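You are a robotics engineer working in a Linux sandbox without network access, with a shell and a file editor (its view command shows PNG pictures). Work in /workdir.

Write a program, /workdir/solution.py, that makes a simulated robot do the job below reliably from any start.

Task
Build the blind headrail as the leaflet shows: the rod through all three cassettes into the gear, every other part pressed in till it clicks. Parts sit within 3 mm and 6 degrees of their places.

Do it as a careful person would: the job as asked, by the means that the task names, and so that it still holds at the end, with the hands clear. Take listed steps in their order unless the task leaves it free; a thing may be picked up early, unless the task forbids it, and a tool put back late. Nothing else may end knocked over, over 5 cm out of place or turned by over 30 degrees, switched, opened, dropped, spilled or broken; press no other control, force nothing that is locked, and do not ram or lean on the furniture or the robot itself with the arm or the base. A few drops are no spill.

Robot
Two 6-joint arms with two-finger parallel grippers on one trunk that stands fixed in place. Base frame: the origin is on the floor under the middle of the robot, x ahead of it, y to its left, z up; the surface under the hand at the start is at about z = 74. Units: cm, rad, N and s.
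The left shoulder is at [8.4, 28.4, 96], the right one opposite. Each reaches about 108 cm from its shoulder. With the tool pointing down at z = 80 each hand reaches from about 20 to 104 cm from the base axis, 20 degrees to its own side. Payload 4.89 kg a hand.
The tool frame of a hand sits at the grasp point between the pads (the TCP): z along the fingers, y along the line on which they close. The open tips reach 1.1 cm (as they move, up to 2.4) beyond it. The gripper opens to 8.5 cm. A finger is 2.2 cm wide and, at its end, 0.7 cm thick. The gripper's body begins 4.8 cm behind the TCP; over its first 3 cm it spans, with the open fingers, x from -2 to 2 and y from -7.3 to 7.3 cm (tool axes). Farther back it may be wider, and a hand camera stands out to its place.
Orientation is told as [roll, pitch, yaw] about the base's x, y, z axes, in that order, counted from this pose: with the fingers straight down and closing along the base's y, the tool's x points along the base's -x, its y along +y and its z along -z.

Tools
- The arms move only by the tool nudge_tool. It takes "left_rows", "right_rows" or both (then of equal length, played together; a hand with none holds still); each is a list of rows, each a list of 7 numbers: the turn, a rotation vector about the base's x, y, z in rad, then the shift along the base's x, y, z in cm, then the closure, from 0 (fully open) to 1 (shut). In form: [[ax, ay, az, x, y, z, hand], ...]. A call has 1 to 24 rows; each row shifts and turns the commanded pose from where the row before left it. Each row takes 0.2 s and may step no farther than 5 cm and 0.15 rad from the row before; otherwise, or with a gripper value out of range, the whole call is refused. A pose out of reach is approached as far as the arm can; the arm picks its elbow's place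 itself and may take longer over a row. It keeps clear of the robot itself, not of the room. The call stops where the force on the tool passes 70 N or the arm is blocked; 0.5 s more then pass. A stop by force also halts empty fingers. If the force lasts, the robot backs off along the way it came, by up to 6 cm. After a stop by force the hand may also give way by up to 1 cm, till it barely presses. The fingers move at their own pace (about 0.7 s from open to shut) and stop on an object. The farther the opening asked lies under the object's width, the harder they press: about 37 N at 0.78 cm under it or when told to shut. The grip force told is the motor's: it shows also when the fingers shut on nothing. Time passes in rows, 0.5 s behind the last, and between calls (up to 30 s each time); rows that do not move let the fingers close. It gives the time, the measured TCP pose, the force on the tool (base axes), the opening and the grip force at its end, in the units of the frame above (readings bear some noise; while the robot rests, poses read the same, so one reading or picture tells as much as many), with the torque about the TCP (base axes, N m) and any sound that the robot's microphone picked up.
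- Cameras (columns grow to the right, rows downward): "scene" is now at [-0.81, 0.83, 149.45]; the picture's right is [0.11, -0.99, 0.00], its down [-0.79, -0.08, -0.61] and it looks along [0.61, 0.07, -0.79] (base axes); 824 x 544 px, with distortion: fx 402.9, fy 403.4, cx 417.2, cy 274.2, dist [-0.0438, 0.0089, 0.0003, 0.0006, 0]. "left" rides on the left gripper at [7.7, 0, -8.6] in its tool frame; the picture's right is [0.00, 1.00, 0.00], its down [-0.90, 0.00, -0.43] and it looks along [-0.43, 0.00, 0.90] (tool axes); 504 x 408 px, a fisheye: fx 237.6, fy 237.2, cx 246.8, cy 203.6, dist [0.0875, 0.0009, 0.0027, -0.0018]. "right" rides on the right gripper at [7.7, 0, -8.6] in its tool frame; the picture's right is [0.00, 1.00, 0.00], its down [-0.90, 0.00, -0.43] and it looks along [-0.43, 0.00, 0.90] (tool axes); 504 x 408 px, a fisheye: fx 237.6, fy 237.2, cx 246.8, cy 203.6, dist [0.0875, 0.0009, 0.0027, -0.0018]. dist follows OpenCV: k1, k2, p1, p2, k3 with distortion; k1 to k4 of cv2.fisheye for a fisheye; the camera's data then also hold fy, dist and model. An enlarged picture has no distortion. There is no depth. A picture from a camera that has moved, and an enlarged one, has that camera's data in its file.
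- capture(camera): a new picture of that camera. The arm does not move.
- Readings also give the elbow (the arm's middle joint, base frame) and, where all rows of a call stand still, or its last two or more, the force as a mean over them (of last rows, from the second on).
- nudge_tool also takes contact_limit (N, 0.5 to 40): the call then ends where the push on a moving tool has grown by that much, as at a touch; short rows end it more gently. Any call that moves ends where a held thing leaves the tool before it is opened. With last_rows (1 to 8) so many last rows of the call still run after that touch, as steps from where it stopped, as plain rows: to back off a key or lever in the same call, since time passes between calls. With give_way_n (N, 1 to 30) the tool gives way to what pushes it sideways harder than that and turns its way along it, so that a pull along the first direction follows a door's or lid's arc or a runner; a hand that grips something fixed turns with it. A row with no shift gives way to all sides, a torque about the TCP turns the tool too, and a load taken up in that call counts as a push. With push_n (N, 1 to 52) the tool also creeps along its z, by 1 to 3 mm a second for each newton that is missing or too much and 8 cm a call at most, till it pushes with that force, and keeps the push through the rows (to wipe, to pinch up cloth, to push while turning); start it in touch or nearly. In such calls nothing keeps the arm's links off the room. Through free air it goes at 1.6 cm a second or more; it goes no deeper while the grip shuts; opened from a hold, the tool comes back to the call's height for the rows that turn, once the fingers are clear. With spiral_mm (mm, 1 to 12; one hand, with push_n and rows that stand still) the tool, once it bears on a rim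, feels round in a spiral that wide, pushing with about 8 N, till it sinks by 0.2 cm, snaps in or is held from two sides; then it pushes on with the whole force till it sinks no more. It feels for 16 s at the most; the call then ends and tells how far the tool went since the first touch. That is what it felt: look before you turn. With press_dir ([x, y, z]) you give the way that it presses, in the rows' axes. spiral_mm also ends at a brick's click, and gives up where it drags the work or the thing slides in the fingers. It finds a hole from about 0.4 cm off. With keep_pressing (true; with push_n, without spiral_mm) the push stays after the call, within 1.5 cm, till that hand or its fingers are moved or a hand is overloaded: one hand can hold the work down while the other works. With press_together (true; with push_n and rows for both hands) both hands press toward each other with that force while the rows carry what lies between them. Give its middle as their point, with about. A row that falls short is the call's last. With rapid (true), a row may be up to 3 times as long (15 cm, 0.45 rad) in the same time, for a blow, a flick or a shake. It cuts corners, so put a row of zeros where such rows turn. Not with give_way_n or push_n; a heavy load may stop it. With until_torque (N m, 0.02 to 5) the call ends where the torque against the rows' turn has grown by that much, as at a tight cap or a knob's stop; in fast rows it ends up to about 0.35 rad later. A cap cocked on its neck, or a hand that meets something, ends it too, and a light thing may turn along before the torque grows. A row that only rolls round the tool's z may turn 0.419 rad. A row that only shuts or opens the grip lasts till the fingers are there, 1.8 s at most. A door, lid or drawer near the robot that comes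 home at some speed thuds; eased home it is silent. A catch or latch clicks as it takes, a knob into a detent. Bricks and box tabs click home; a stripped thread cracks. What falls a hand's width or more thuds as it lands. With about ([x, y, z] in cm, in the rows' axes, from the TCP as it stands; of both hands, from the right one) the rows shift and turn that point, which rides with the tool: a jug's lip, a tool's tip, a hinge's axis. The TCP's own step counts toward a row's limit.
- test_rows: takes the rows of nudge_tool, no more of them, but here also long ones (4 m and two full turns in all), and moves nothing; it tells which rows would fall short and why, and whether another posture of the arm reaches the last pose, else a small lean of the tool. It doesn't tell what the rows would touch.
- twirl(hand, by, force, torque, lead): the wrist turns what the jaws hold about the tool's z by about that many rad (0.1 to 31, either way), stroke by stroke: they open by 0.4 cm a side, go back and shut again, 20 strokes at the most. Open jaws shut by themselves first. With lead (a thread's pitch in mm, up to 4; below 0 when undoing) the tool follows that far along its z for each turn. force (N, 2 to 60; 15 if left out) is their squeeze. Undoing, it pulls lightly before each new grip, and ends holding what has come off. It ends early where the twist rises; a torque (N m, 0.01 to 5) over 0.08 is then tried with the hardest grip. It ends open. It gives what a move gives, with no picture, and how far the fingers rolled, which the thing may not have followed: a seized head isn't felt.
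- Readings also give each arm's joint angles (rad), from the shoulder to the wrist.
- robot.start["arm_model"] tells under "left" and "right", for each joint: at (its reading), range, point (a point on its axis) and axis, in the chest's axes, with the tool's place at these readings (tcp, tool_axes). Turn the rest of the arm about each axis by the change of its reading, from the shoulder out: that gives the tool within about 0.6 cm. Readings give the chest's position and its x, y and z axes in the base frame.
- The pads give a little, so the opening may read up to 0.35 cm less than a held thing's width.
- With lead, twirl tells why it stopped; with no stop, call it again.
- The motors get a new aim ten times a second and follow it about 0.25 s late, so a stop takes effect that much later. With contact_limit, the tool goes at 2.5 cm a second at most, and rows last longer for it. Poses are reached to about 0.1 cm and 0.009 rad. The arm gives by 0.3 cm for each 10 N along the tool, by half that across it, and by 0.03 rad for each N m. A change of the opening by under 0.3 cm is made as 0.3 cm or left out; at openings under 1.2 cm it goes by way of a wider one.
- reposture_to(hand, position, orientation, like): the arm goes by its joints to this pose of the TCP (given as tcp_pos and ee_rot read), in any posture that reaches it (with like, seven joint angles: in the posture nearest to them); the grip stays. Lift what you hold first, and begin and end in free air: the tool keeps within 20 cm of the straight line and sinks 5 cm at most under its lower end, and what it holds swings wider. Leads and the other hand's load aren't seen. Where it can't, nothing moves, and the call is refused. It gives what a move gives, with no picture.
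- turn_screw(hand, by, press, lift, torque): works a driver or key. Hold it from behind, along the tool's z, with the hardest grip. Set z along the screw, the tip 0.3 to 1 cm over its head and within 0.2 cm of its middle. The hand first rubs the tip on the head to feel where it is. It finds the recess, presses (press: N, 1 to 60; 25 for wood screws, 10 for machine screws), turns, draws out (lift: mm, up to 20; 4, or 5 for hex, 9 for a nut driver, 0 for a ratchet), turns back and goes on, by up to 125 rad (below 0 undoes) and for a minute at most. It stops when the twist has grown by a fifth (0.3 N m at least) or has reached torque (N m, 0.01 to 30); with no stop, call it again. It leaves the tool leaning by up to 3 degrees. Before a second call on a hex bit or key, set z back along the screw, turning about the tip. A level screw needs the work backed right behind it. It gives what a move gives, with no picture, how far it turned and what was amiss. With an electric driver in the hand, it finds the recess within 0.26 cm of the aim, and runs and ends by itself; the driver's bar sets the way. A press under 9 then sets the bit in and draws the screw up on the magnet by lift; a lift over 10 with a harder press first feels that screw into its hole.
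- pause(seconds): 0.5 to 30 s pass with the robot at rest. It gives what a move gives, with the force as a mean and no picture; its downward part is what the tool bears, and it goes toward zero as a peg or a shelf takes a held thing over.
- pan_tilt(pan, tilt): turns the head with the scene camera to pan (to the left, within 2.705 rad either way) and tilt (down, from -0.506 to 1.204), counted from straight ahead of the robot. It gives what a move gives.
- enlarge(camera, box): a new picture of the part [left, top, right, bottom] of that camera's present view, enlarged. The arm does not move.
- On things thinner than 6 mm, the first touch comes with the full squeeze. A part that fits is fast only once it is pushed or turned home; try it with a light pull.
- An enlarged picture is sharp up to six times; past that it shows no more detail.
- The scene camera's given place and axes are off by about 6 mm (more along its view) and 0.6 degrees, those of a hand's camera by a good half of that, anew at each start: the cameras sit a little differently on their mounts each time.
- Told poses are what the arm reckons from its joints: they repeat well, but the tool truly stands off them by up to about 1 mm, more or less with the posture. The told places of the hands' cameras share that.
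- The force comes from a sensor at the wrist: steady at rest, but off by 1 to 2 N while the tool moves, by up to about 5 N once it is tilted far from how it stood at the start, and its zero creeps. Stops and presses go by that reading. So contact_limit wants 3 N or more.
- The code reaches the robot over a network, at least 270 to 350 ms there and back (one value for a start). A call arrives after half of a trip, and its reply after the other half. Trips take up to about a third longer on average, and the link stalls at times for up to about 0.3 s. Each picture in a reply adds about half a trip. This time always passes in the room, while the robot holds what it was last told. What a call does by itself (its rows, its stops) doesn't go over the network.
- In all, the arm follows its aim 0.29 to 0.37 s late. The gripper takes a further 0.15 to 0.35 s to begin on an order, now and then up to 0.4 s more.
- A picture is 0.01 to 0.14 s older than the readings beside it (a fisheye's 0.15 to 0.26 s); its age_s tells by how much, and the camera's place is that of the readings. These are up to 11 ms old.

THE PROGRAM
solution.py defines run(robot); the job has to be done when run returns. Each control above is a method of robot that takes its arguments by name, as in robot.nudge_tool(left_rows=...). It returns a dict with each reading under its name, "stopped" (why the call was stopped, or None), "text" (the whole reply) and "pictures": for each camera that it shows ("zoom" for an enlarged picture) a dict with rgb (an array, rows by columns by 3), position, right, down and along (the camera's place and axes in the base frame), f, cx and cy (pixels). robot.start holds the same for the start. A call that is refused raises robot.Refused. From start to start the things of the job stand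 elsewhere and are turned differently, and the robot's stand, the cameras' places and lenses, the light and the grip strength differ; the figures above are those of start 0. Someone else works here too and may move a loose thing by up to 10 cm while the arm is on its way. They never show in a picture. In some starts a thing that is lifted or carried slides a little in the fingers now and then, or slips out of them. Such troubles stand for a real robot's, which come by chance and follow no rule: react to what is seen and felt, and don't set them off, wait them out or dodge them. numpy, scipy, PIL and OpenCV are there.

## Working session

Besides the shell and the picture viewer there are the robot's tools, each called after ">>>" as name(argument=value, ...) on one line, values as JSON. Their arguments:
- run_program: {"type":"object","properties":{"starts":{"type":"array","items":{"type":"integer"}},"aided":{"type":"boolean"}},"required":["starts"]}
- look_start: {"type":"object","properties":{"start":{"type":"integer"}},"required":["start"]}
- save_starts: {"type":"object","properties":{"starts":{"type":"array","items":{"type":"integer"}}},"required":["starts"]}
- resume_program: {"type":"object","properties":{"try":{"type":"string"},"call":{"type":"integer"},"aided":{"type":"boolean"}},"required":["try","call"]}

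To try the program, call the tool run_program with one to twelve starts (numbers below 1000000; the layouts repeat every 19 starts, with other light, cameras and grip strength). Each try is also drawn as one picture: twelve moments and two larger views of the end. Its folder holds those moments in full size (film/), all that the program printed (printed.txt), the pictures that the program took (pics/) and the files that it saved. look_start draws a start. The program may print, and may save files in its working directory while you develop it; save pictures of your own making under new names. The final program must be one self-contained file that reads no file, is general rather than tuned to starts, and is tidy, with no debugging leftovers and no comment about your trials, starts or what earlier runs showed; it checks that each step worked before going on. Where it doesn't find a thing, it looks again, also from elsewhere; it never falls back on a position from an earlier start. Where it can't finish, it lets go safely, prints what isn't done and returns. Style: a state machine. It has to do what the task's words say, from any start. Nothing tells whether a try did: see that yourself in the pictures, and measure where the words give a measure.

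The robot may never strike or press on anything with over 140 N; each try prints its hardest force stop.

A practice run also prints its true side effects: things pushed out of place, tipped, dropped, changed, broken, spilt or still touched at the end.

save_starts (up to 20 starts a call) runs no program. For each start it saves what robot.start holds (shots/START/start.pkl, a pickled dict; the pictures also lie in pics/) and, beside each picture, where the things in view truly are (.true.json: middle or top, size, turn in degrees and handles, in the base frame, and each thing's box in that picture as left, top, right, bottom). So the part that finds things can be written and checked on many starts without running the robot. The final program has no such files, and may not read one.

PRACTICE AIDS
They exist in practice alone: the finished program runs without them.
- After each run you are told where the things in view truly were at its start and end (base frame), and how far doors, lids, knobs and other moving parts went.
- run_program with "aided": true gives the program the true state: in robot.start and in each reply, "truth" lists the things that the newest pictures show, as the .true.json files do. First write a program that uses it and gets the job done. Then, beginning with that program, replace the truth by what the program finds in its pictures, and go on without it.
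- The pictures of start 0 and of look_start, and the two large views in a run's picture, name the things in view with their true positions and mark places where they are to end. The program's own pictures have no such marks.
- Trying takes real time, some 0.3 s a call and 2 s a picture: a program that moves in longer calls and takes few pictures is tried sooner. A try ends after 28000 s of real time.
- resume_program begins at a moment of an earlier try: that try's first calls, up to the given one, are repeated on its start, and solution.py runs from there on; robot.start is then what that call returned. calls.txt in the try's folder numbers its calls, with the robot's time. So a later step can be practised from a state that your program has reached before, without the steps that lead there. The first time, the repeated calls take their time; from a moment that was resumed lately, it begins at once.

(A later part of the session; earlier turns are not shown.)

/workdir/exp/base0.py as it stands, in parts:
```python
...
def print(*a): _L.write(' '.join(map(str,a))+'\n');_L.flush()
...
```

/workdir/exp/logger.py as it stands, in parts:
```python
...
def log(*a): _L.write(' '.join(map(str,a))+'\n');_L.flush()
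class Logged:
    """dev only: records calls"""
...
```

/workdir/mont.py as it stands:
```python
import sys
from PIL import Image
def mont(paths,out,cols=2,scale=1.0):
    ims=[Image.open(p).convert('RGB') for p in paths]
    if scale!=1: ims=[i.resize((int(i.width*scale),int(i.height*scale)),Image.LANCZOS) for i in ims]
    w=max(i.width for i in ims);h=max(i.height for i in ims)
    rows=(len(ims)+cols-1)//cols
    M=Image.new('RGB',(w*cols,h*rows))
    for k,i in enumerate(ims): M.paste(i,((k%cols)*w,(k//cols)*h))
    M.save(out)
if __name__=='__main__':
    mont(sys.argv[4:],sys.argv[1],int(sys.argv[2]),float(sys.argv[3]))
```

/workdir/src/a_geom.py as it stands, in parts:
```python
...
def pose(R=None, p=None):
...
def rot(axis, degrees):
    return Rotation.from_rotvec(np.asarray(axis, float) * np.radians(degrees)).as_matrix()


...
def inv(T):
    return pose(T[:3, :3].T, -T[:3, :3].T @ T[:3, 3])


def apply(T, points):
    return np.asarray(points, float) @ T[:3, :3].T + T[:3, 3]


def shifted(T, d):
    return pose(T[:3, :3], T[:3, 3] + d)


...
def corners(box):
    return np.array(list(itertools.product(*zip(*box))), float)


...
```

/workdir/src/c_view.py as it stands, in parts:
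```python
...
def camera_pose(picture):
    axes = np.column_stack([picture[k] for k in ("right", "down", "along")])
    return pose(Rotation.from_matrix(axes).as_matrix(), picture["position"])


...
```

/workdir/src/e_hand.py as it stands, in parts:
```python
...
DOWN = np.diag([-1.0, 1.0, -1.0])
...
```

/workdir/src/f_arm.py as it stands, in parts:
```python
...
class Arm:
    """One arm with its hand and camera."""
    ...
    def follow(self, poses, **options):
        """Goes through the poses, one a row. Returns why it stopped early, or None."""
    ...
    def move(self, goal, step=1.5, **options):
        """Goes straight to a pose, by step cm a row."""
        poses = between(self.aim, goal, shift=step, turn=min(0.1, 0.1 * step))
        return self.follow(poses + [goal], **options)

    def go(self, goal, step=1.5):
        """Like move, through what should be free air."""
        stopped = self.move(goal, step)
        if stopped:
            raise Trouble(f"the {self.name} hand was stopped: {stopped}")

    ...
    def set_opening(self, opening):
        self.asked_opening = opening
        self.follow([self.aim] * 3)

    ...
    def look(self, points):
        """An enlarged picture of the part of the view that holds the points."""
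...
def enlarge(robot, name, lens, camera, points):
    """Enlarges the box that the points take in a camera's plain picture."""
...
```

```bash
cd /workdir && cat src/e_hand.py src/f_arm.py exp/logger.py exp/e1.py dev.py build.sh
```

```text
# ----------------------------------------------------------------------------------------------
# The hand and the arm: what room they take and which poses they reach.
# ----------------------------------------------------------------------------------------------

DOWN = np.diag([-1.0, 1.0, -1.0])
FULL_OPENING = 8.5
PAD_HALF_WIDTH, PAD_THICKNESS, PAD_LENGTH = 1.1, 0.66, 3.75


def tip_reach(opening):
    """How far the fingertips stand beyond the TCP."""
    return float(np.sqrt(5.715 ** 2 - (opening / 2 - 0.6) ** 2) - 3.28)


def finger_boxes(opening):
    """Pads, their backings and the links, as boxes in the tool frame."""
    tip, y = tip_reach(opening), opening / 2
    one_side = [((-PAD_HALF_WIDTH, y, tip - PAD_LENGTH), (PAD_HALF_WIDTH, y + PAD_THICKNESS, tip)),
                ((-0.8, y + 0.5, tip - 4.2), (0.8, y + 1.3, tip - 0.65)),
                ((-1.8, y, tip - 6.0), (1.8, y + 3.0, tip - 3.9))]
    return one_side + [((a[0], -b[1], a[2]), (b[0], -a[1], b[2])) for a, b in one_side]


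def hand_blind(opening):
    """Boxes in the tool frame that cover what the hand hides from its own camera."""
    boxes = finger_boxes(opening) + [((-2.1, -7.5, -9.0), (2.1, 7.5, -4.5))]
    return [(np.subtract(low, 0.12), np.add(high, 0.12)) for low, high in boxes]


def spheres_in(box, spacing, radius):
    axes = [np.linspace(a, b, int(np.ceil((b - a) / spacing)) + 1) for a, b in zip(*box)]
    points = np.array(list(itertools.product(*axes)))
    return np.column_stack([points, np.full(len(points), radius)])


@functools.lru_cache(maxsize=None)
def hand_spheres(opening):
    """Spheres (x, y, z, r) in the tool frame that cover the hand, with room to spare."""
    parts = [spheres_in(box, (0.7, 0.8, 1.5)[k % 3], (0.0, 0.05, 0.5)[k % 3])
             for k, box in enumerate(finger_boxes(opening))]
    parts += [spheres_in(((-0.6, -5.9, -7.5), (0.6, 5.9, -6.2)), 1.5, 2.0),
              spheres_in(((0, 0, -14.0), (0, 0, -10.5)), 1.5, 4.8),
              spheres_in(((-4.6, -0.8, -11.4), (-4.6, 0.8, -9.1)), 1.2, 1.9),
              spheres_in(((5.0, 0, -11.5), (6.5, 0, -11.5)), 1.5, 1.8),
              np.array([[8.2, 0, -10.0, 2.9]])]
    return np.vstack(parts)


def placed(T, spheres):
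    return np.column_stack([apply(T, spheres[:, :3]), spheres[:, 3]])


@dataclass
class Obstacle:
    pose: np.ndarray
    box: tuple
    margin: float = 0.0


def clearance(spheres, obstacles, enough=3.0):
    """The least gap between spheres and obstacles, up to enough."""
    middle = spheres[:, :3].mean(0)
    extent = (np.linalg.norm(spheres[:, :3] - middle, axis=1) + spheres[:, 3]).max()
    gap = enough
    for o in obstacles:
        if box_distance(middle, o.pose, o.box) - extent - o.margin < gap:
            gaps = box_distance(spheres[:, :3], o.pose, o.box) - spheres[:, 3]
            gap = min(gap, gaps.min() - o.margin)
    return gap


def tool_rotation(yaw, lean=0.0):
    """Fingers down, turned by yaw; lean (degrees) tips the hand toward its camera's side."""
    return rot(Z, yaw) @ rot(Y, -lean) @ DOWN


def between(A, B, long_way=False, shift=2.0, turn=0.1):
    """Poses from A (left out) to B: the lean and the turn about the vertical change evenly."""
    leans, yaws = [], []
    for T in (A, B):
        lean = aligning(-Z, T[:3, 2])
        leans.append(rotvec(lean))
        yaws.append(heading(-(lean.T @ T[:3, 0])))
    spin = (yaws[1] - yaws[0] + 180) % 360 - 180
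    if long_way:
        spin -= np.copysign(360, spin)
    amount = np.hypot(np.radians(spin), np.linalg.norm(leans[1] - leans[0]))
    n = int(max(np.linalg.norm(B[:3, 3] - A[:3, 3]) / shift, amount / turn)) + 1
    return [pose(cv2.Rodrigues(leans[0] + t * (leans[1] - leans[0]))[0]
                 @ tool_rotation(yaws[0] + t * spin), A[:3, 3] + t * (B[:3, 3] - A[:3, 3]))
            for t in np.arange(1, n + 1) / n]


class Linkage:
    """Closed-form kinematics of an arm in the posture (elbow up) that it starts in."""

    def __init__(self, model, chest):
        point, axis = np.array(model["point"]) + chest, np.array(model["axis"])
        tcp, side = np.array(model["tcp"]) + chest, axis[1]
        self.base = np.array([*point[0, :2], point[1, 2]])
        wrist = point[5] + axis[5] * ((point[6] - point[5]) @ axis[5])
        self.offset = (wrist - self.base) @ side
        self.upper, self.fore = (np.linalg.norm(np.cross(point[j] - point[i], side))
                                 for i, j in ((1, 3), (3, 4)))
        self.link = np.linalg.norm(wrist - point[5])
        self.tool = np.linalg.norm(tcp - wrist)
        self.roll_limit = np.degrees(min(np.abs(model["range"][6]))) - 3

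    def posture(self, T):
        """The wrist's roll (degrees) and spheres round forearm and wrist; None if out of reach."""
        z = T[:3, 2]
        wrist = T[:3, 3] - self.tool * z
        flat = (wrist - self.base)[:2]
        if np.linalg.norm(flat) < 24:
            return None
        pan = heading(flat) - np.degrees(np.arcsin(self.offset / np.linalg.norm(flat)))
        out, side = rot(Z, pan)[:, :2].T
        link = unit(np.cross(z, side))
        knuckle = wrist - self.link * link
        u, v = (knuckle - self.base) @ out, knuckle[2] - self.base[2]
        span = np.hypot(u, v)
        roll = np.degrees(np.arctan2(np.cross(-link, T[:3, 0]) @ z, -link @ T[:3, 0]))
        if (not 23 < span < self.upper + self.fore - 1.5 or abs(z @ side) > 0.93
                or abs(roll) > self.roll_limit or link @ out < 0.3):
            return None
        rise = np.arctan2(v, u) + np.arccos((self.upper ** 2 + span ** 2 - self.fore ** 2)
                                            / (2 * self.upper * span))
        elbow = self.base + self.upper * (np.cos(rise) * out + np.sin(rise) * Z)
        forearm_end = knuckle - self.offset * side
        inward = np.sign(self.offset) * side
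        bones = [(elbow, forearm_end, 9), (forearm_end - 2 * inward, knuckle, 5),
                 (knuckle - 2 * link, wrist, 4), (wrist - 3 * z, wrist + 7 * z, 4)]
        points = np.vstack([np.linspace(a, b, n) for a, b, n in bones])
        return roll, np.column_stack([points, np.full(len(points), 5.8)])


class Trouble(Exception):
    """A step didn't go as planned."""


class Arm:
    """One arm with its hand and camera."""

    def __init__(self, robot, name):
        self.robot, self.name = robot, name
        start = robot.start
        self.linkage = Linkage(start["arm_model"][name], np.array(start["chest position"]))
        self.read(start)
        self.aim = self.pose
        self.asked_opening = self.opening
        self.lens = start["pictures"][name]
        self.mount = inv(self.pose) @ camera_pose(self.lens)
        self.correction = np.eye(4)
        self.load = np.zeros((0, 4))
        self.clicks = 0

    def read(self, reply):
        R = Rotation.from_euler("xyz", reply[self.name + "_ee_rot"]).as_matrix() @ DOWN
        self.pose = pose(R, reply[self.name + "_tcp_pos"])
        self.opening = reply[self.name + "_grip_width"]
        self.force = np.array(reply[self.name + "_wrist_force"])

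    def rows(self, poses):
        closure = float(np.clip(1 - self.asked_opening / FULL_OPENING, 0, 1))
        return [[*map(float, rotvec(B @ inv(A))), *map(float, B[:3, 3] - A[:3, 3]), closure]
                for A, B in zip([self.aim] + poses, poses)]

    def follow(self, poses, **options):
        """Goes through the poses, one a row. Returns why it stopped early, or None."""
        for first in range(0, len(poses), 24):
            chunk = poses[first:first + 24]
            reply = self.robot.nudge_tool(**{self.name + "_rows": self.rows(chunk)}, **options)
            self.read(reply)
            self.clicks += "click" in reply["text"].lower()
            lag = self.pose[:3, 3] - chunk[-1][:3, 3]
            astray = np.linalg.norm(lag) > 1.6 or turn_between(self.pose, chunk[-1]) > 6
            if reply["stopped"] or astray or "push_n" in options or "give_way_n" in options:
                self.aim = self.pose
                if reply["stopped"] or astray:
                    return reply["stopped"] or "fell short"
            else:
                self.aim = chunk[-1]
        return None

    def move(self, goal, step=1.5, **options):
        """Goes straight to a pose, by step cm a row."""
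        poses = between(self.aim, goal, shift=step, turn=min(0.1, 0.1 * step))
        return self.follow(poses + [goal], **options)

    def go(self, goal, step=1.5):
        """Like move, through what should be free air."""
        stopped = self.move(goal, step)
        if stopped:
            raise Trouble(f"the {self.name} hand was stopped: {stopped}")

    def settle(self, goal, tolerance=0.05, direction=None, tries=3):
        """Works off what is left of the way to a pose (or of its part along one direction)."""
        for _ in range(tries):
            miss = goal[:3, 3] - self.pose[:3, 3]
            along = np.linalg.norm(miss) if direction is None else abs(miss @ direction)
            if along < tolerance and np.linalg.norm(miss) < 0.12:
                break
            aim = shifted(self.aim, 0.7 * miss)
            if turn_between(self.pose, goal) > 0.35:
                aim[:3, :3] = goal[:3, :3] @ self.pose[:3, :3].T @ aim[:3, :3]
            self.go(aim)
        self.aim = pose(self.aim[:3, :3], (self.aim[:3, 3] + self.pose[:3, 3]) / 2)

    def set_opening(self, opening):
        self.asked_opening = opening
        self.follow([self.aim] * 3)

    def spheres(self, T, opening=None):
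        opening = self.asked_opening if opening is None else opening
        if len(self.load):
            opening = self.opening
        return placed(T, np.vstack([hand_spheres(round(opening, 1)), self.load]))

    def room(self, T, obstacles, opening=None):
        """The gap that arm, hand and load leave at a pose; -inf where the arm can't get."""
        posture = self.linkage.posture(T)
        if posture is None:
            return -np.inf
        return min(clearance(posture[1], obstacles), clearance(self.spheres(T, opening), obstacles))

    def can_follow(self, poses, obstacles, gap):
        postures = [self.linkage.posture(T) for T in poses]
        if any(p is None for p in postures):
            return False
        if np.abs(np.diff([p[0] for p in postures])).max(initial=0) > 90:
            return False
        return all(self.room(T, obstacles) >= gap for T in poses)

    def accepts(self, poses):
        """Asks the robot whether it would keep clear of itself."""
        picks = np.unique(np.linspace(0, len(poses) - 1, min(len(poses), 24)).round().astype(int))
        try:
            reply = self.robot.test_rows(**{self.name + "_rows": self.rows([poses[i] for i in picks])})
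        except self.robot.Refused:
            return False
        return "would fall short" not in reply["text"]

    def route(self, goal, obstacles):
        """A clear way to the goal, as one pose a row, or None."""
        start = self.aim
        gap = min(1.5, self.room(goal, obstacles) - 0.1, self.room(start, obstacles) - 0.1)
        if not np.isfinite(gap):
            return None
        hub = self.linkage.base * (1, 0.35, 1) + (46, 0, 0)
        ways = [[]]
        for height in max(start[2, 3], goal[2, 3]) + np.array([0, 3, 7, 14]):
            a, b = (shifted(T, (height - T[2, 3]) * Z) for T in (start, goal))
            ways += [[a, b], [a, pose(goal[:3, :3], a[:3, 3]), b], [a, pose(start[:3, :3], b[:3, 3]), b],
                     [a] + [pose(T[:3, :3], [*hub[:2], height]) for T in (start, goal)] + [b]]
        for way, long_way in itertools.product(ways, (False, True)):
            stops = [start] + way + [goal]
            legs = [between(A, B, long_way and turn_between(A, B) > 1, 3.5, 0.125)
                    for A, B in zip(stops, stops[1:]) if not np.allclose(A, B)]
            poses = [T for leg in legs for T in leg + leg[-1:]] or [goal]
            if self.can_follow([start] + poses, obstacles, gap) and self.accepts(poses):
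                return poses
        return None

    def travel(self, goal, obstacles):
        """Goes to the goal by a clear way. False if there is none."""
        poses = self.route(goal, obstacles)
        if poses is None:
            return False
        stopped = self.follow(poses)
        if stopped:
            raise Trouble(f"the {self.name} hand was stopped on its way: {stopped}")
        self.aim = pose(self.aim[:3, :3], (self.aim[:3, 3] + self.pose[:3, 3]) / 2)
        return True

    def look(self, points):
        """An enlarged picture of the part of the view that holds the points."""
        camera = self.pose @ self.mount
        picture = enlarge(self.robot, self.name, self.lens, camera, points)
        view = View(picture, self.correction)
        view.tool = view.told @ inv(self.mount)
        view.blinds.append((view.tool, hand_blind(self.opening)))
        return view


def enlarge(robot, name, lens, camera, points):
    """Enlarges the box that the points take in a camera's plain picture."""
    q = apply(inv(camera), points)
    q[:, 2] = np.maximum(q[:, 2], 1.0)
    matrix = np.array([[lens["f"], 0, lens["cx"]], [0, lens.get("fy", lens["f"]), lens["cy"]], [0, 0, 1]])
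    project = cv2.fisheye.projectPoints if lens.get("model") == "fisheye" else cv2.projectPoints
    distortion = np.array(lens.get("dist", np.zeros(4)), float)
    uv = project(q[None], np.zeros(3), np.zeros(3), matrix, distortion)[0].reshape(-1, 2)
    size = np.array(np.shape(lens["rgb"])[1::-1])
    low = np.clip(uv.min(0), 0, size - 40)
    high = np.clip(uv.max(0), low + 40, size)
    return robot.enlarge(camera=name, box=[int(v) for v in (*low, *high)])["pictures"]["zoom"]


import pickle as _pk, time as _time
np.set_printoptions(precision=3,suppress=True,linewidth=200)
_L=open('out.txt','w')
def log(*a): _L.write(' '.join(map(str,a))+'\n');_L.flush()
class Logged:
    """dev only: records calls"""
    def __init__(s,r):
        s.r=r;s.start=r.start;s.Refused=r.Refused;s.n=0;s.f=open('calls.pkl','wb');s.truth=r.start.get('truth');_pk.dump(r.start,s.f)
    def __getattr__(s,name):
        def call(**kw):
            try: rep=getattr(s.r,name)(**kw)
            except s.r.Refused as e:
                log('   REFUSED',name,e);_pk.dump((name,kw,str(e)),s.f);raise
            s.n+=1
            if rep.get('truth'): s.truth=rep['truth']
            small=dict(rep);small['pictures']={k:{**p,'rgb':cv2.imencode('.png',np.asarray(p['rgb']))[1] if KEEP else None} for k,p in rep['pictures'].items()}
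            _pk.dump((name,kw,small),s.f);s.f.flush()
            extra=[l for l in rep['text'].split('\n') if not l.startswith(('left_','right_','time','chest','head','left joints','right joints'))]
            if name=='nudge_tool':
                h='left' if 'left_rows' in kw else 'right'
                log(f'   [{s.n}] t={rep.get("time")}',h[0],len(kw[h+'_rows']),{k:v for k,v in kw.items() if 'rows' not in k} or '',rep[h+'_tcp_pos'],rep[h+'_ee_rot'],'F',rep[h+'_wrist_force'],'w',rep[h+'_grip_width'],rep[h+'_grasp_force'],rep['stopped'] or '',extra or '')
            elif name=='test_rows':
                if 'would fall short' in rep['text']: log(f'   [{s.n}] test',rep['text'][:200])
            else: log(f'   [{s.n}]',name,kw,extra if name!='enlarge' else '')
            return rep
        return call
KEEP=False
def run(robot):
    robot=Logged(robot)
    L,Rr=Arm(robot,'left'),Arm(robot,'right')
    obs=[Obstacle(pose(),((20,-70,0),(120,70,74))),Obstacle(pose(None,[55.3,2,74]),((-16,-43,0),(16,43,.9))),Obstacle(pose(None,[56.3,8,74.9]),((-1.7,-18,0),(1.7,18,3.4))),Obstacle(pose(),((83,-25,74),(100,22,101)))]
    Rr.travel(pose(DOWN,[42,-47,104]),obs)
    def turn(arm,P,width,u,spot,half_up,alpha=35):
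        # u: part's up in world; closing axis = part x
        c=P[:3,0];up=unit(Z-c*(c@Z));z=-(np.cos(np.radians(alpha))*up+np.sin(np.radians(alpha))*u)
        x=unit(u-z*(u@z));R=np.column_stack([x,np.cross(z,x),z])
        tip=P[:3,3]+z*0.5+0.3*u
        G=pose(R,tip-z*tip_reach(width))
        arm.set_opening(width+2)
        log('travel',arm.travel(shifted(G,-5*z),obs))
        arm.look(apply(P,corners(((-3,-3,-3),(3,3,3)))))
        arm.move(G,.5,contact_limit=6)
        arm.set_opening(0)
        arm.go(shifted(G,6*Z))
        arm.look(apply(shifted(P,6*Z),corners(((-3,-3,-3),(3,3,3)))))
        hold=inv(G)@P
        for yaw in (90,-90,45,-45,135,-135,0,180):
            D=pose(rot(Z,yaw),[spot[0],spot[1],74.9+half_up]);S=D@inv(hold)
            if arm.room(S,obs,width)>0 and arm.travel(shifted(S,4*Z),obs): break
        log('yaw',yaw)
        arm.go(shifted(S,.5*Z))
        arm.move(shifted(S,-.3*Z),.08,contact_limit=4)
        arm.set_opening(width+1.5)
        arm.go(shifted(arm.aim,-3*S[:3,2]+2*Z))
        arm.look(apply(D,corners(((-3,-3,-3),(3,3,3)))))
        robot.enlarge(camera='scene',box=[200,150,650,380])
        log([t for t in robot.truth if 'gear' in t['name'] or 'cass' in t['name']])
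        return D
    def put(arm,D,S,top,width):
        G=D@pose(DOWN,[0,0,top-1.1+tip_reach(2.8)])
        G2=S@inv(D)@G
        arm.set_opening(width+2)
        if not arm.travel(shifted(G,5*Z),obs):
            G=G@pose(rot(Z,180));G2=G2@pose(rot(Z,180));arm.travel(shifted(G,5*Z),obs)
        arm.move(G,.5,contact_limit=6);arm.settle(G)
        arm.set_opening(0)
        arm.go(shifted(G,6*Z))
        H=shifted(G2,3.2*Z)
        arm.travel(shifted(H,2*Z),obs);arm.go(H);arm.settle(H,.025,X)
        arm.look(apply(shifted(S,2*Z),corners(((-4,-3,-3),(4,3,3)))))
        for k in range(9):
            if arm.move(shifted(G2,(2.8-.4*k)*Z),.1,contact_limit=10):break
        log('G2',G2[:3,3])
        for k in range(6):
            arm.move(shifted(arm.aim,-.2*Z),.1)
            if arm.clicks: break
        arm.clicks=0
        arm.look(apply(S,corners(((-4,-3,-3),(4,3,3)))))
        arm.set_opening(width+1.5)
        arm.go(shifted(arm.aim,5*Z))
        robot.enlarge(camera='scene',box=[290,240,400,310])
        log([t for t in robot.truth if 'gear' in t['name'] or 'cass' in t['name']or 'chan' in t['name']])
    P=pose(Rotation.from_matrix([[-0.067,-0.012,0.998],[0.989,0.132,0.068],[-0.132,0.991,0.003]]).as_matrix(),[50.307,41.622,76.458])
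    D=turn(L,P,3.5,P[:3,2],[62,36],2.3)
    C=pose(rot(Z,-90),[56.25,7.95,74.9])
    put(L,D,C@pose(None,[-17.8,0,2.55]),2.3,3.4)
import glob,pickle,json,os
_src=''.join(open(f).read() for f in sorted(glob.glob('/workdir/src/[a-y]_*.py')))
exec(compile(_src,'src','exec'))
np.set_printoptions(precision=3,suppress=True,linewidth=170)
def draw(view,items,gain=None):
    im=view.rgb.astype(np.float32)
    if gain is None: gain=min(3,110/max(im.mean(),1))
    im=np.clip(im*gain,0,255).astype(np.uint8).copy()
    for k,(shape,T) in enumerate(items):
        _,uv,_=view.edges(shape,T)
        for u in uv: cv2.circle(im,(int(round(u[0]*16)),int(round(u[1]*16))),14,[(255,0,0),(0,255,0),(255,255,0),(255,0,255)][k%4],-1,cv2.LINE_AA,4)
    return im
def show(ims,cols=3,path='/tmp/a.png',scale=1):
    if scale!=1: ims=[cv2.resize(i,None,fx=scale,fy=scale,interpolation=cv2.INTER_AREA) for i in ims]
    h=max(i.shape[0] for i in ims);w=max(i.shape[1] for i in ims);cols=min(cols,len(ims))
    M=np.zeros((h*((len(ims)+cols-1)//cols),w*cols,3),np.uint8)
    for k,i in enumerate(ims):
        if i.ndim==2: i=np.dstack([i]*3)
        M[k//cols*h:k//cols*h+i.shape[0],k%cols*w:k%cols*w+i.shape[1]]=i
    cv2.imwrite(path,M[...,::-1])
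def fitdims(V,build,q,T,sig,n=4,reach=(.2,.15,.1,.06)):
    """joint fit of dims and pose; shape must keep its sample count"""
    q0=np.array(q,float);q=q0.copy()
    for it in range(n):
        s=build(q);T=refine(V,s,T,[.3,.3,.3,.1,.1,.1],reaches=(reach[it],)*2)
        ms=[match(v,s,T,reach[it]) for v in V];ms=[m for m in ms if m]
        base=s.samples[:,:3]
        idx=[]
        for m in ms:
            i=np.array([np.argmin(np.abs(np.linalg.norm(base-p,axis=1)-s.samples[:,12])) for p in m.points]);idx.append((i,m.points-base[i]))
        def res(x):
            S=build(x[6:],s).samples[:,:3];r=[]
            for m,(i,o) in zip(ms,idx):
                m.points=S[i]+o;r.append(m.misses(T@twist(x[:6]))*np.sqrt(m.weights))
            return np.concatenate(r+[(x[6:]-q0)/sig])
        r=least_squares(res,np.r_[np.zeros(6),q],loss='cauchy',x_scale=.05);q=r.x[6:];T=T@twist(r.x[:6])
        print(q,np.median(np.abs(r.fun)))
    return q,T
class FixShape(Shape):
    def line(self,a,b,fa,fb=None,radius=0.):
        a,b=np.array(a,float),np.array(b,float);n=14
        self.add(a+(np.arange(n)[:,None]+.5)/n*(b-a),unit(b-a),fa,fa if fb is None else fb,radius)
    def circle(self,c,n,r):
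        sp=self.spacing;self.spacing=6.3*r/30;Shape.circle(self,c,n,r);self.spacing=sp
#!/bin/bash
# build.sh [exp file]: with an argument, a dev build with logger; without, the final file
cd /workdir
if [ -n "$1" ]; then cat src/[a-y]_*.py exp/logger.py $1 > solution.py; else cat src/[a-z]_*.py > solution.py; fi
python3 -m py_compile solution.py
```

```bash
cd /workdir && ls runs runs/011_start1 runs/011_start1/pics && cat runs/011_start1/out.txt | cut -c1-420
```

```text
runs:
002_start5
003_start1
004_start1
005_start1
006_start1
007_start1
008_start17
009_start0
009_start2
009_start3
009_start4
009_start5
009_start6
009_start7
009_start8
009_start9
010_start1
010_start10
010_start11
010_start12
010_start13
010_start14
010_start15
010_start16
010_start18
011_start1

runs/011_start1:
calls.pkl
calls.txt
film
film.png
out.txt
pics
printed.txt
solution.py

runs/011_start1/pics:
000_left.json
000_left.png
000_right.json
000_right.png
000_scene.json
000_scene.png
009_zoom.json
009_zoom.png
014_zoom.json
014_zoom.png
025_zoom.json
025_zoom.png
026_zoom.json
026_zoom.png
045_zoom.json
045_zoom.png
057_zoom.json
057_zoom.png
061_zoom.json
061_zoom.png
   [2] t=3.0 r 9  [42.0, -47.02, 104.03] [0.002, 0.0, 0.0] F [0.9, 0.0, 0.1] w 8.53 0.0  
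   [3] t=5.0 l 3  [54.27, 13.76, 101.97] [0.0, 0.0, -0.002] F [0.5, -0.7, -0.8] w 5.51 0.0  
   [5] t=11.2 l 24  [54.5, 40.39, 83.45] [0.286, -0.504, 2.854] F [1.3, -0.2, -1.5] w 5.51 0.0  
   [6] t=12.9 l 3  [54.52, 42.6, 81.91] [0.159, -0.602, 3.119] F [1.0, -0.6, -1.0] w 5.51 0.0  
travel True
   [7] enlarge {'camera': 'left', 'box': [194, 156, 298, 263]} 
   [8] t=16.6 l 11 {'contact_limit': 6} [51.63, 41.94, 77.92] [0.159, -0.602, 3.117] F [1.6, -0.3, -0.9] w 5.51 0.1  
   [9] t=18.8 l 3  [51.64, 41.94, 77.93] [0.159, -0.602, 3.117] F [1.4, -0.2, -1.1] w 3.48 38.0  
   [10] t=21.0 l 6  [51.63, 41.93, 83.96] [0.159, -0.607, 3.117] F [1.1, -0.2, -2.7] w 3.48 37.7  
   [11] enlarge {'camera': 'left', 'box': [173, 177, 322, 310]} 
   [13] t=27.7 l 24  [62.69, 36.41, 82.73] [0.293, 0.897, 0.389] F [0.9, -0.7, -3.0] w 3.48 38.2  
   [14] t=29.3 l 3  [63.64, 35.94, 82.62] [-0.002, 0.96, 0.006] F [0.8, -0.8, -2.4] w 3.48 38.0  
yaw -90
   [15] t=31.1 l 4  [63.52, 35.93, 79.12] [0.0, 0.96, 0.006] F [1.5, -0.4, -2.6] w 3.48 38.5  
   [16] t=34.1 l 11 {'contact_limit': 4} [63.51, 35.96, 78.53] [0.0, 0.962, 0.007] F [1.9, -0.7, -1.3] w 3.48 37.7 stopped in row 11 (left hand): the force on the tool changed by as much as was asked; the commanded pose now lies on the row's line, as far along as the tool got ["stopped in row 11 (left hand): the force on the tool changed by as much as was asked; the commanded pose now lies on the row's line, as far a
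   [17] t=36.0 l 3  [63.51, 35.96, 78.53] [0.0, 0.962, 0.007] F [1.9, -0.8, -1.8] w 4.99 0.2  
   [18] t=37.8 l 4  [66.02, 35.89, 82.21] [0.0, 0.96, 0.007] F [1.2, -0.7, -2.0] w 4.99 0.1  
   [19] enlarge {'camera': 'left', 'box': [197, 178, 301, 283]} 
   [20] enlarge {'camera': 'scene', 'box': [200, 150, 650, 380]} 
[{'name': 'winder gear', 'centre': [62.1, 36.0, 77.2], 'size': [3.5, 3.4, 4.6], 'yaw': -89.0, 'tilt': 0, 'foot_top_z': [74.9, 79.5]}, {'name': 'cord cassette', 'centre': [43.3, -33.8, 76.3], 'size': [5.2, 2.8, 4.2], 'yaw': -97.0, 'tilt': 90, 'foot_top_z': [74.9, 77.7]}, {'name': 'cord cassette', 'centre': [56.8, -27.4, 76.3], 'size': [5.2, 2.8, 4.2], 'yaw': 68.0, 'tilt': 90, 'foot_top_z': [74.9, 77.7]}, {'name': 'cor
   [21] t=40.7 l 3  [66.01, 35.9, 82.21] [0.0, 0.962, 0.007] F [1.2, -0.6, -1.8] w 5.39 0.1  
   [23] t=45.3 l 16  [62.07, 35.96, 85.78] [0.002, 0.002, -1.567] F [0.7, -1.6, -0.1] w 5.39 0.0  
   [24] t=48.7 l 12 {'contact_limit': 6} [62.09, 35.95, 80.77] [0.002, 0.002, -1.567] F [0.8, 0.4, -0.1] w 5.39 0.0  
   [25] t=50.1 l 2  [62.01, 35.94, 80.74] [0.0, 0.002, -1.567] F [1.0, -0.8, 0.5] w 5.39 0.1  
   [26] t=51.5 l 2  [62.0, 36.04, 80.76] [0.0, 0.002, -1.567] F [0.7, -1.1, 0.9] w 5.39 0.1  
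   [27] t=53.7 l 3  [62.0, 36.04, 80.78] [0.002, 0.002, -1.567] F [0.5, -1.2, 0.5] w 3.39 37.0  
   [28] t=55.7 l 5  [62.07, 35.97, 86.78] [0.0, 0.002, -1.567] F [0.8, -0.5, -1.0] w 3.39 37.6  
   [30] t=58.2 l 5  [56.34, 25.73, 86.23] [0.002, 0.002, -1.567] F [0.9, 0.0, -0.1] w 3.39 38.3  
   [31] t=59.7 l 3  [56.21, 25.74, 84.26] [0.0, 0.002, -1.567] F [0.2, -0.4, -0.9] w 3.39 37.5  
   [32] t=61.1 l 2  [56.22, 25.74, 84.27] [0.0, 0.002, -1.567] F [0.6, -0.2, -1.0] w 3.39 36.9  
   [33] t=62.5 l 2  [56.34, 25.77, 84.11] [0.002, 0.002, -1.567] F [0.4, -0.9, -0.1] w 3.39 37.8  
   [34] t=63.9 l 2  [56.23, 25.77, 84.23] [0.0, 0.002, -1.567] F [0.6, -0.5, -0.2] w 3.39 37.8  
   [35] enlarge {'camera': 'left', 'box': [184, 153, 311, 301]} 
   [36] t=66.7 l 6 {'contact_limit': 10} [56.26, 25.77, 83.97] [0.0, 0.002, -1.567] F [0.9, -0.9, 3.1] w 3.39 37.4  
   [37] t=68.8 l 5 {'contact_limit': 10} [56.28, 25.76, 83.97] [-0.003, 0.004, -1.567] F [1.3, -1.1, 1.5] w 3.39 37.1 stopped in row 5 (left hand): the force on the tool changed by as much as was asked; the commanded pose now lies on the row's line, as far along as the tool got ["stopped in row 5 (left hand): the force on the tool changed by as much as was asked; the commanded pose now lies on the row's line, as far 
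G2 [56.25  25.75  81.029]
   [38] t=70.5 l 4  [56.29, 25.76, 83.96] [-0.007, 0.003, -1.567] F [0.3, -0.7, 5.6] w 3.39 37.2  
   [39] t=72.4 l 4  [56.31, 25.76, 83.96] [-0.009, 0.003, -1.567] F [-0.4, -0.8, 10.3] w 3.39 37.7  
   [40] t=74.2 l 4  [56.31, 25.73, 83.96] [-0.012, 0.005, -1.567] F [-1.9, -0.8, 15.1] w 3.39 37.5  
   [41] t=76.0 l 4  [56.34, 25.73, 83.95] [-0.016, 0.005, -1.567] F [-2.9, -0.5, 19.8] w 3.39 37.6  
   [42] t=77.7 l 4  [56.41, 25.74, 83.9] [-0.01, 0.005, -1.567] F [-1.0, -0.6, 24.3] w 3.39 37.5  
   [43] t=79.5 l 4  [56.51, 25.74, 83.81] [-0.009, 0.005, -1.567] F [0.5, -0.1, 26.8] w 3.45 38.0  
   [44] enlarge {'camera': 'left', 'box': [187, 148, 299, 284]} 
   [45] t=82.8 l 3  [56.51, 25.74, 83.82] [-0.009, 0.005, -1.567] F [0.4, -1.0, 0.3] w 4.87 0.0  
   [46] t=84.8 l 5  [56.29, 25.76, 87.69] [-0.007, 0.005, -1.567] F [1.2, -0.3, -0.9] w 4.87 0.0  
   [47] enlarge {'camera': 'scene', 'box': [290, 240, 400, 310]} 
[{'name': 'winder gear', 'centre': [56.8, 25.6, 80.0], 'size': [3.5, 3.4, 4.6], 'yaw': -91.0, 'tilt': 13, 'foot_top_z': [77.3, 82.6]}, {'name': 'cord cassette', 'centre': [43.3, -33.8, 76.3], 'size': [5.2, 2.8, 4.2], 'yaw': -97.0, 'tilt': 90, 'foot_top_z': [74.9, 77.7]}, {'name': 'cord cassette', 'centre': [56.8, -27.4, 76.3], 'size': [5.2, 2.8, 4.2], 'yaw': 68.0, 'tilt': 90, 'foot_top_z': [74.9, 77.7]}, {'name': 'co
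```

View /workdir/start0/pics/000_scene.png

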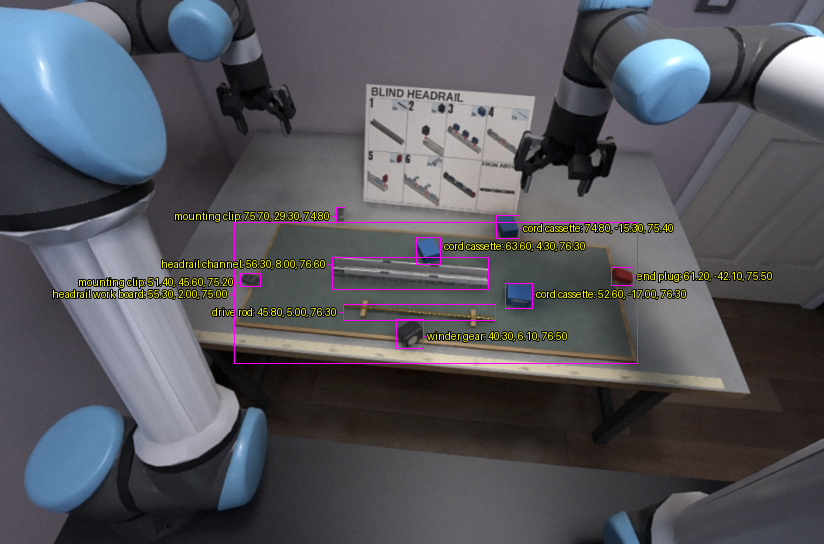

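```bash
cd /workdir && python3 mont.py /tmp/a.png 2 1.5 runs/011_start1/pics/045_zoom.png runs/011_start1/pics/057_zoom.png runs/011_start1/pics/061_zoom.png runs/011_start1/pics/025_zoom.png; ls runs/007_start1/pics runs/006_start1/pics runs/002_start5/pics runs/003_start1/pics runs/004_start1/pics runs/005_start1/pics | grep png | tr '\n' ' '
```

```text
000_left.png 000_right.png 000_scene.png 001_zoom.png 002_zoom.png 003_zoom.png 004_zoom.png 005_zoom.png 006_zoom.png 007_zoom.png 000_left.png 000_right.png 000_scene.png 003_left.png 004_zoom.png 007_left.png 008_zoom.png 010_left.png 011_zoom.png 013_left.png 015_zoom.png 017_left.png 018_zoom.png 021_left.png 022_zoom.png 024_left.png 025_zoom.png 029_left.png 030_zoom.png 034_right.png 035_zoom.png 037_right.png 038_zoom.png 041_right.png 042_zoom.png 044_right.png 045_zoom.png 000_left.png 000_right.png 000_scene.png 000_left.png 000_right.png 000_scene.png 009_zoom.png 036_right.png 000_left.png 000_right.png 000_scene.png 005_zoom.png 007_zoom.png 009_zoom.png 012_zoom.png 014_zoom.png 017_zoom.png 023_zoom.png 030_zoom.png 037_zoom.png 043_zoom.png 050_zoom.png 000_left.png 000_right.png 000_scene.png 005_zoom.png 009_zoom.png 014_zoom.png 020_zoom.png 025_zoom.png 029_zoom.png 033_zoom.png 036_zoom.png 040_zoom.png 044_zoom.png 048_zoom.png 054_zoom.png 059_zoom.png 065_zoom.png 069_zoom.png 072_zoom.png 076_zoom.png 083_zoom.png 086_zoom.png 090_zoom.png 095_zoom.png 100_zoom.png 103_zoom.png 107_zoom.png 
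```

View /tmp/a.png

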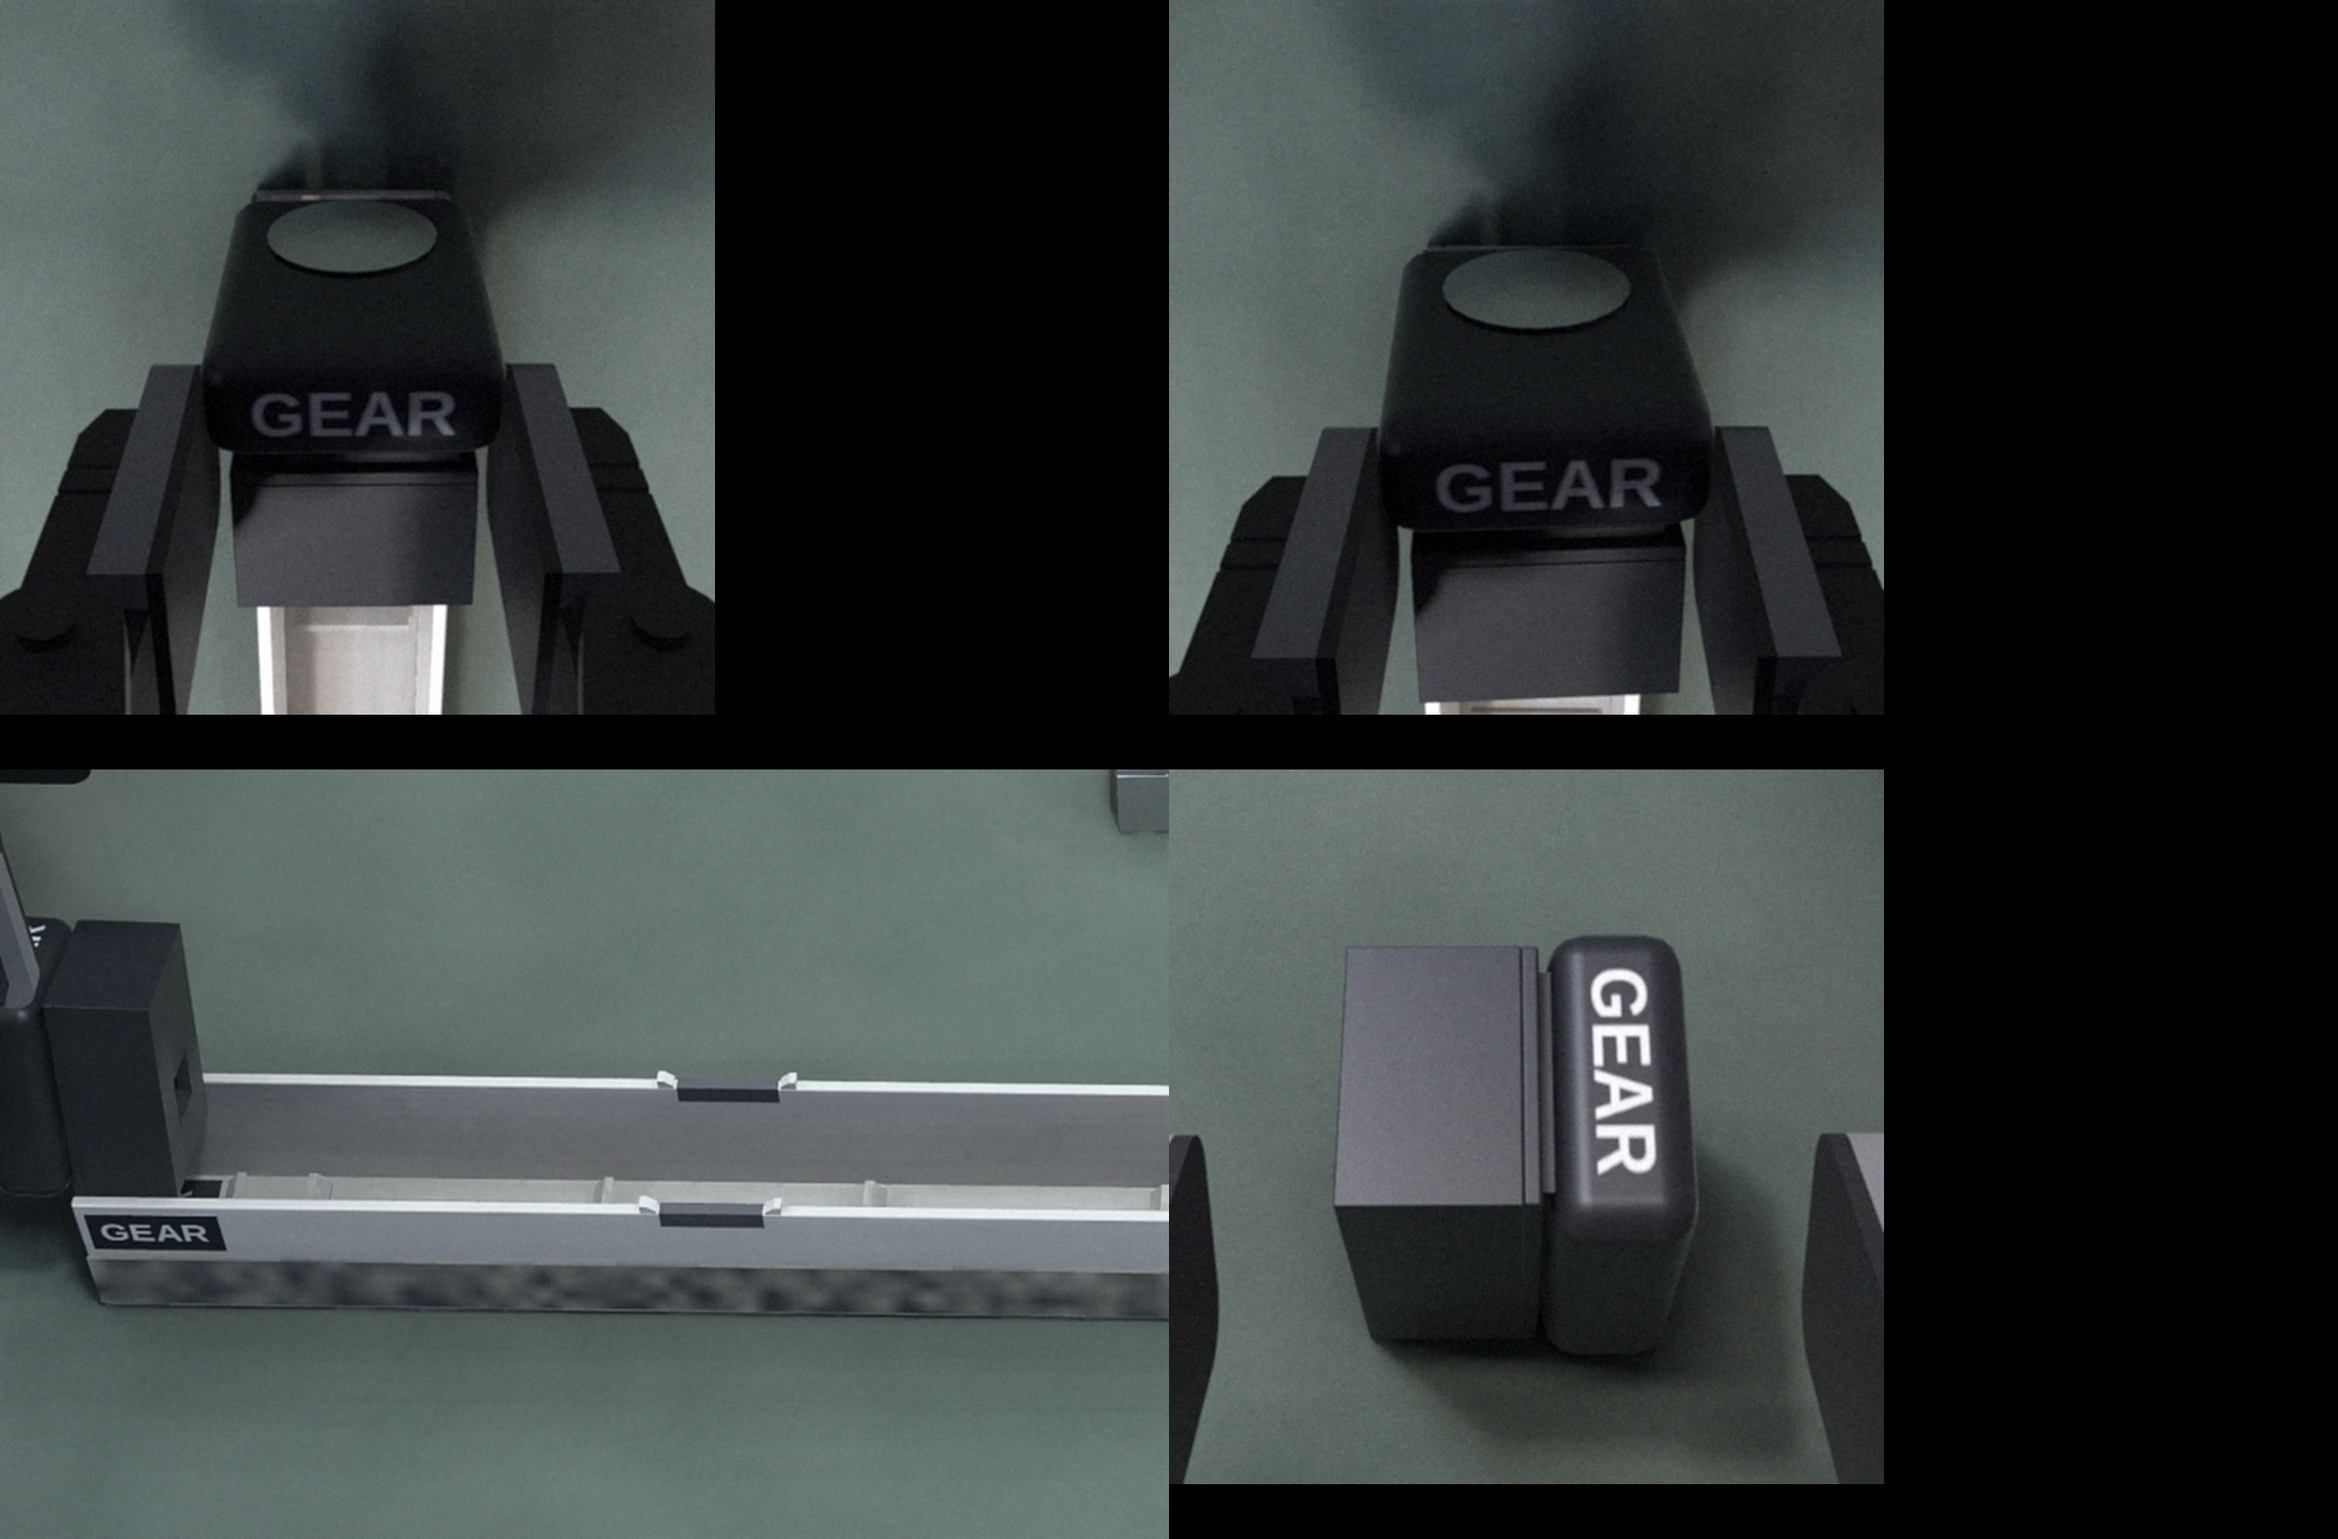

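```bash
cd /workdir && cat runs/011_start1/calls.txt | cut -c1-150 | sed -n 28,40p; cat > exp/e2.py <<'E'
def run(robot):
    s0=_pk.load(open('/workdir/runs/011_start1/calls.pkl','rb'))
    print(robot.start.keys())
    st={**s0,**{k:v for k,v in robot.start.items() if k!='pictures'}}
    robot=Logged(robot);robot.start=st
    L=Arm(robot,'left');L.mount=inv(pose(Rotation.from_euler("xyz",s0['left_ee_rot']).as_matrix()@DOWN,s0['left_tcp_pos']))@camera_pose(L.lens)
    L.asked_opening=0
    S=pose(rot(Z,-90),[56.25,25.75,77.45])
    L.move(shifted(L.aim,-.5*Z),.1,contact_limit=4)
    L.follow([L.aim]*8,push_n=12,spiral_mm=3)
    L.look(apply(S,corners(((-4,-3,-3),(4,3,3)))))
    robot.enlarge(camera='scene',box=[290,240,400,310])
    log([t for t in robot.truth if 'gear' in t['name']])
    for k in range(10):
        L.move(shifted(L.aim,-.2*Z),.1)
        if L.clicks: break
    L.look(apply(S,corners(((-4,-3,-3),(4,3,3)))))
    L.set_opening(5)
    L.go(shifted(L.aim,5*Z))
    robot.enlarge(camera='scene',box=[290,240,400,310])
    log([t for t in robot.truth if 'gear' in t['name']or 'chan' in t['name']])
E
./build.sh exp/e2.py
```

```text
28 55.7 s nudge_tool
29 56.1 s test_rows
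30 58.2 s nudge_tool
31 59.7 s nudge_tool
32 61.1 s nudge_tool
33 62.5 s nudge_tool
34 63.9 s nudge_tool
35 64.3 s enlarge
36 66.7 s nudge_tool
37 68.8 s nudge_tool
38 70.5 s nudge_tool
39 72.4 s nudge_tool
40 74.2 s nudge_tool
```

>>> resume_program(try="011_start1", call=35, aided=true)

```text
start 1: the program ran to its end; ended at 98 s after 18 calls; force stops 0; side effects: none; picture: runs/012_start1/film.png
truly, at the start (base frame, cm): drive rod middle [45.8, 5.0, 76.3], turned -90.0 degrees; winder gear middle [50.3, 41.7, 76.5], turned 94.0 degrees; cord cassette middle [43.3, -33.8, 76.3], turned -97.0 degrees; cord cassette middle [56.8, -27.4, 76.3], turned 68.0 degrees; cord cassette middle [67.8, -4.0, 76.3], turned 11.0 degrees; end plug middle [83.7, -27.4, 74.9], turned 13.0 degrees; mounting clip middle [69.9, 5.6, 75.2], turned -87.0 degrees; mounting clip middle [42.6, 23.3, 75.7], turned 14.0 degrees; headrail channel middle [56.3, 8.0, 76.6], turned -90.0 degrees; headrail work board middle [55.3, 2.0, 75.0], turned -90.0 degrees
truly, at the end (base frame, cm): drive rod middle [45.8, 5.0, 76.3], turned -90.0 degrees; winder gear middle [56.3, 25.9, 77.6], turned -90.0 degrees; cord cassette middle [43.3, -33.8, 76.3], turned -97.0 degrees; cord cassette middle [56.8, -27.4, 76.3], turned 68.0 degrees; cord cassette middle [67.8, -4.0, 76.3], turned 11.0 degrees; end plug middle [83.7, -27.4, 74.9], turned 13.0 degrees; mounting clip middle [69.9, 5.6, 75.2], turned -87.0 degrees; mounting clip middle [42.6, 23.3, 75.7], turned 14.0 degrees; headrail channel middle [56.3, 8.0, 76.6], turned -90.0 degrees; headrail work board middle [55.3, 2.0, 75.0], turned -90.0 degrees; headrail leaflet middle [92.9, -1.1, 87.3], turned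 -91.0 degrees
dict_keys(['stopped', 'text', 'time', 'left_tcp_pos', 'left_ee_rot', 'left_wrist_force', 'left_ft_torque', 'left_grip_width', 'left_grasp_force', 'left_joint angles', 'left_elbow', 'right_tcp_pos', 'right_ee_rot', 'right_wrist_force', 'right_ft_torque', 'right_grip_width', 'right_grasp_force', 'right_joint angles', 'right_elbow', 'chest position', 'chest axes', 'head pan, tilt', '3.23 times; it has an f, cx and cy of its own', 'truth', 'pictures', 'arm_model'])
```

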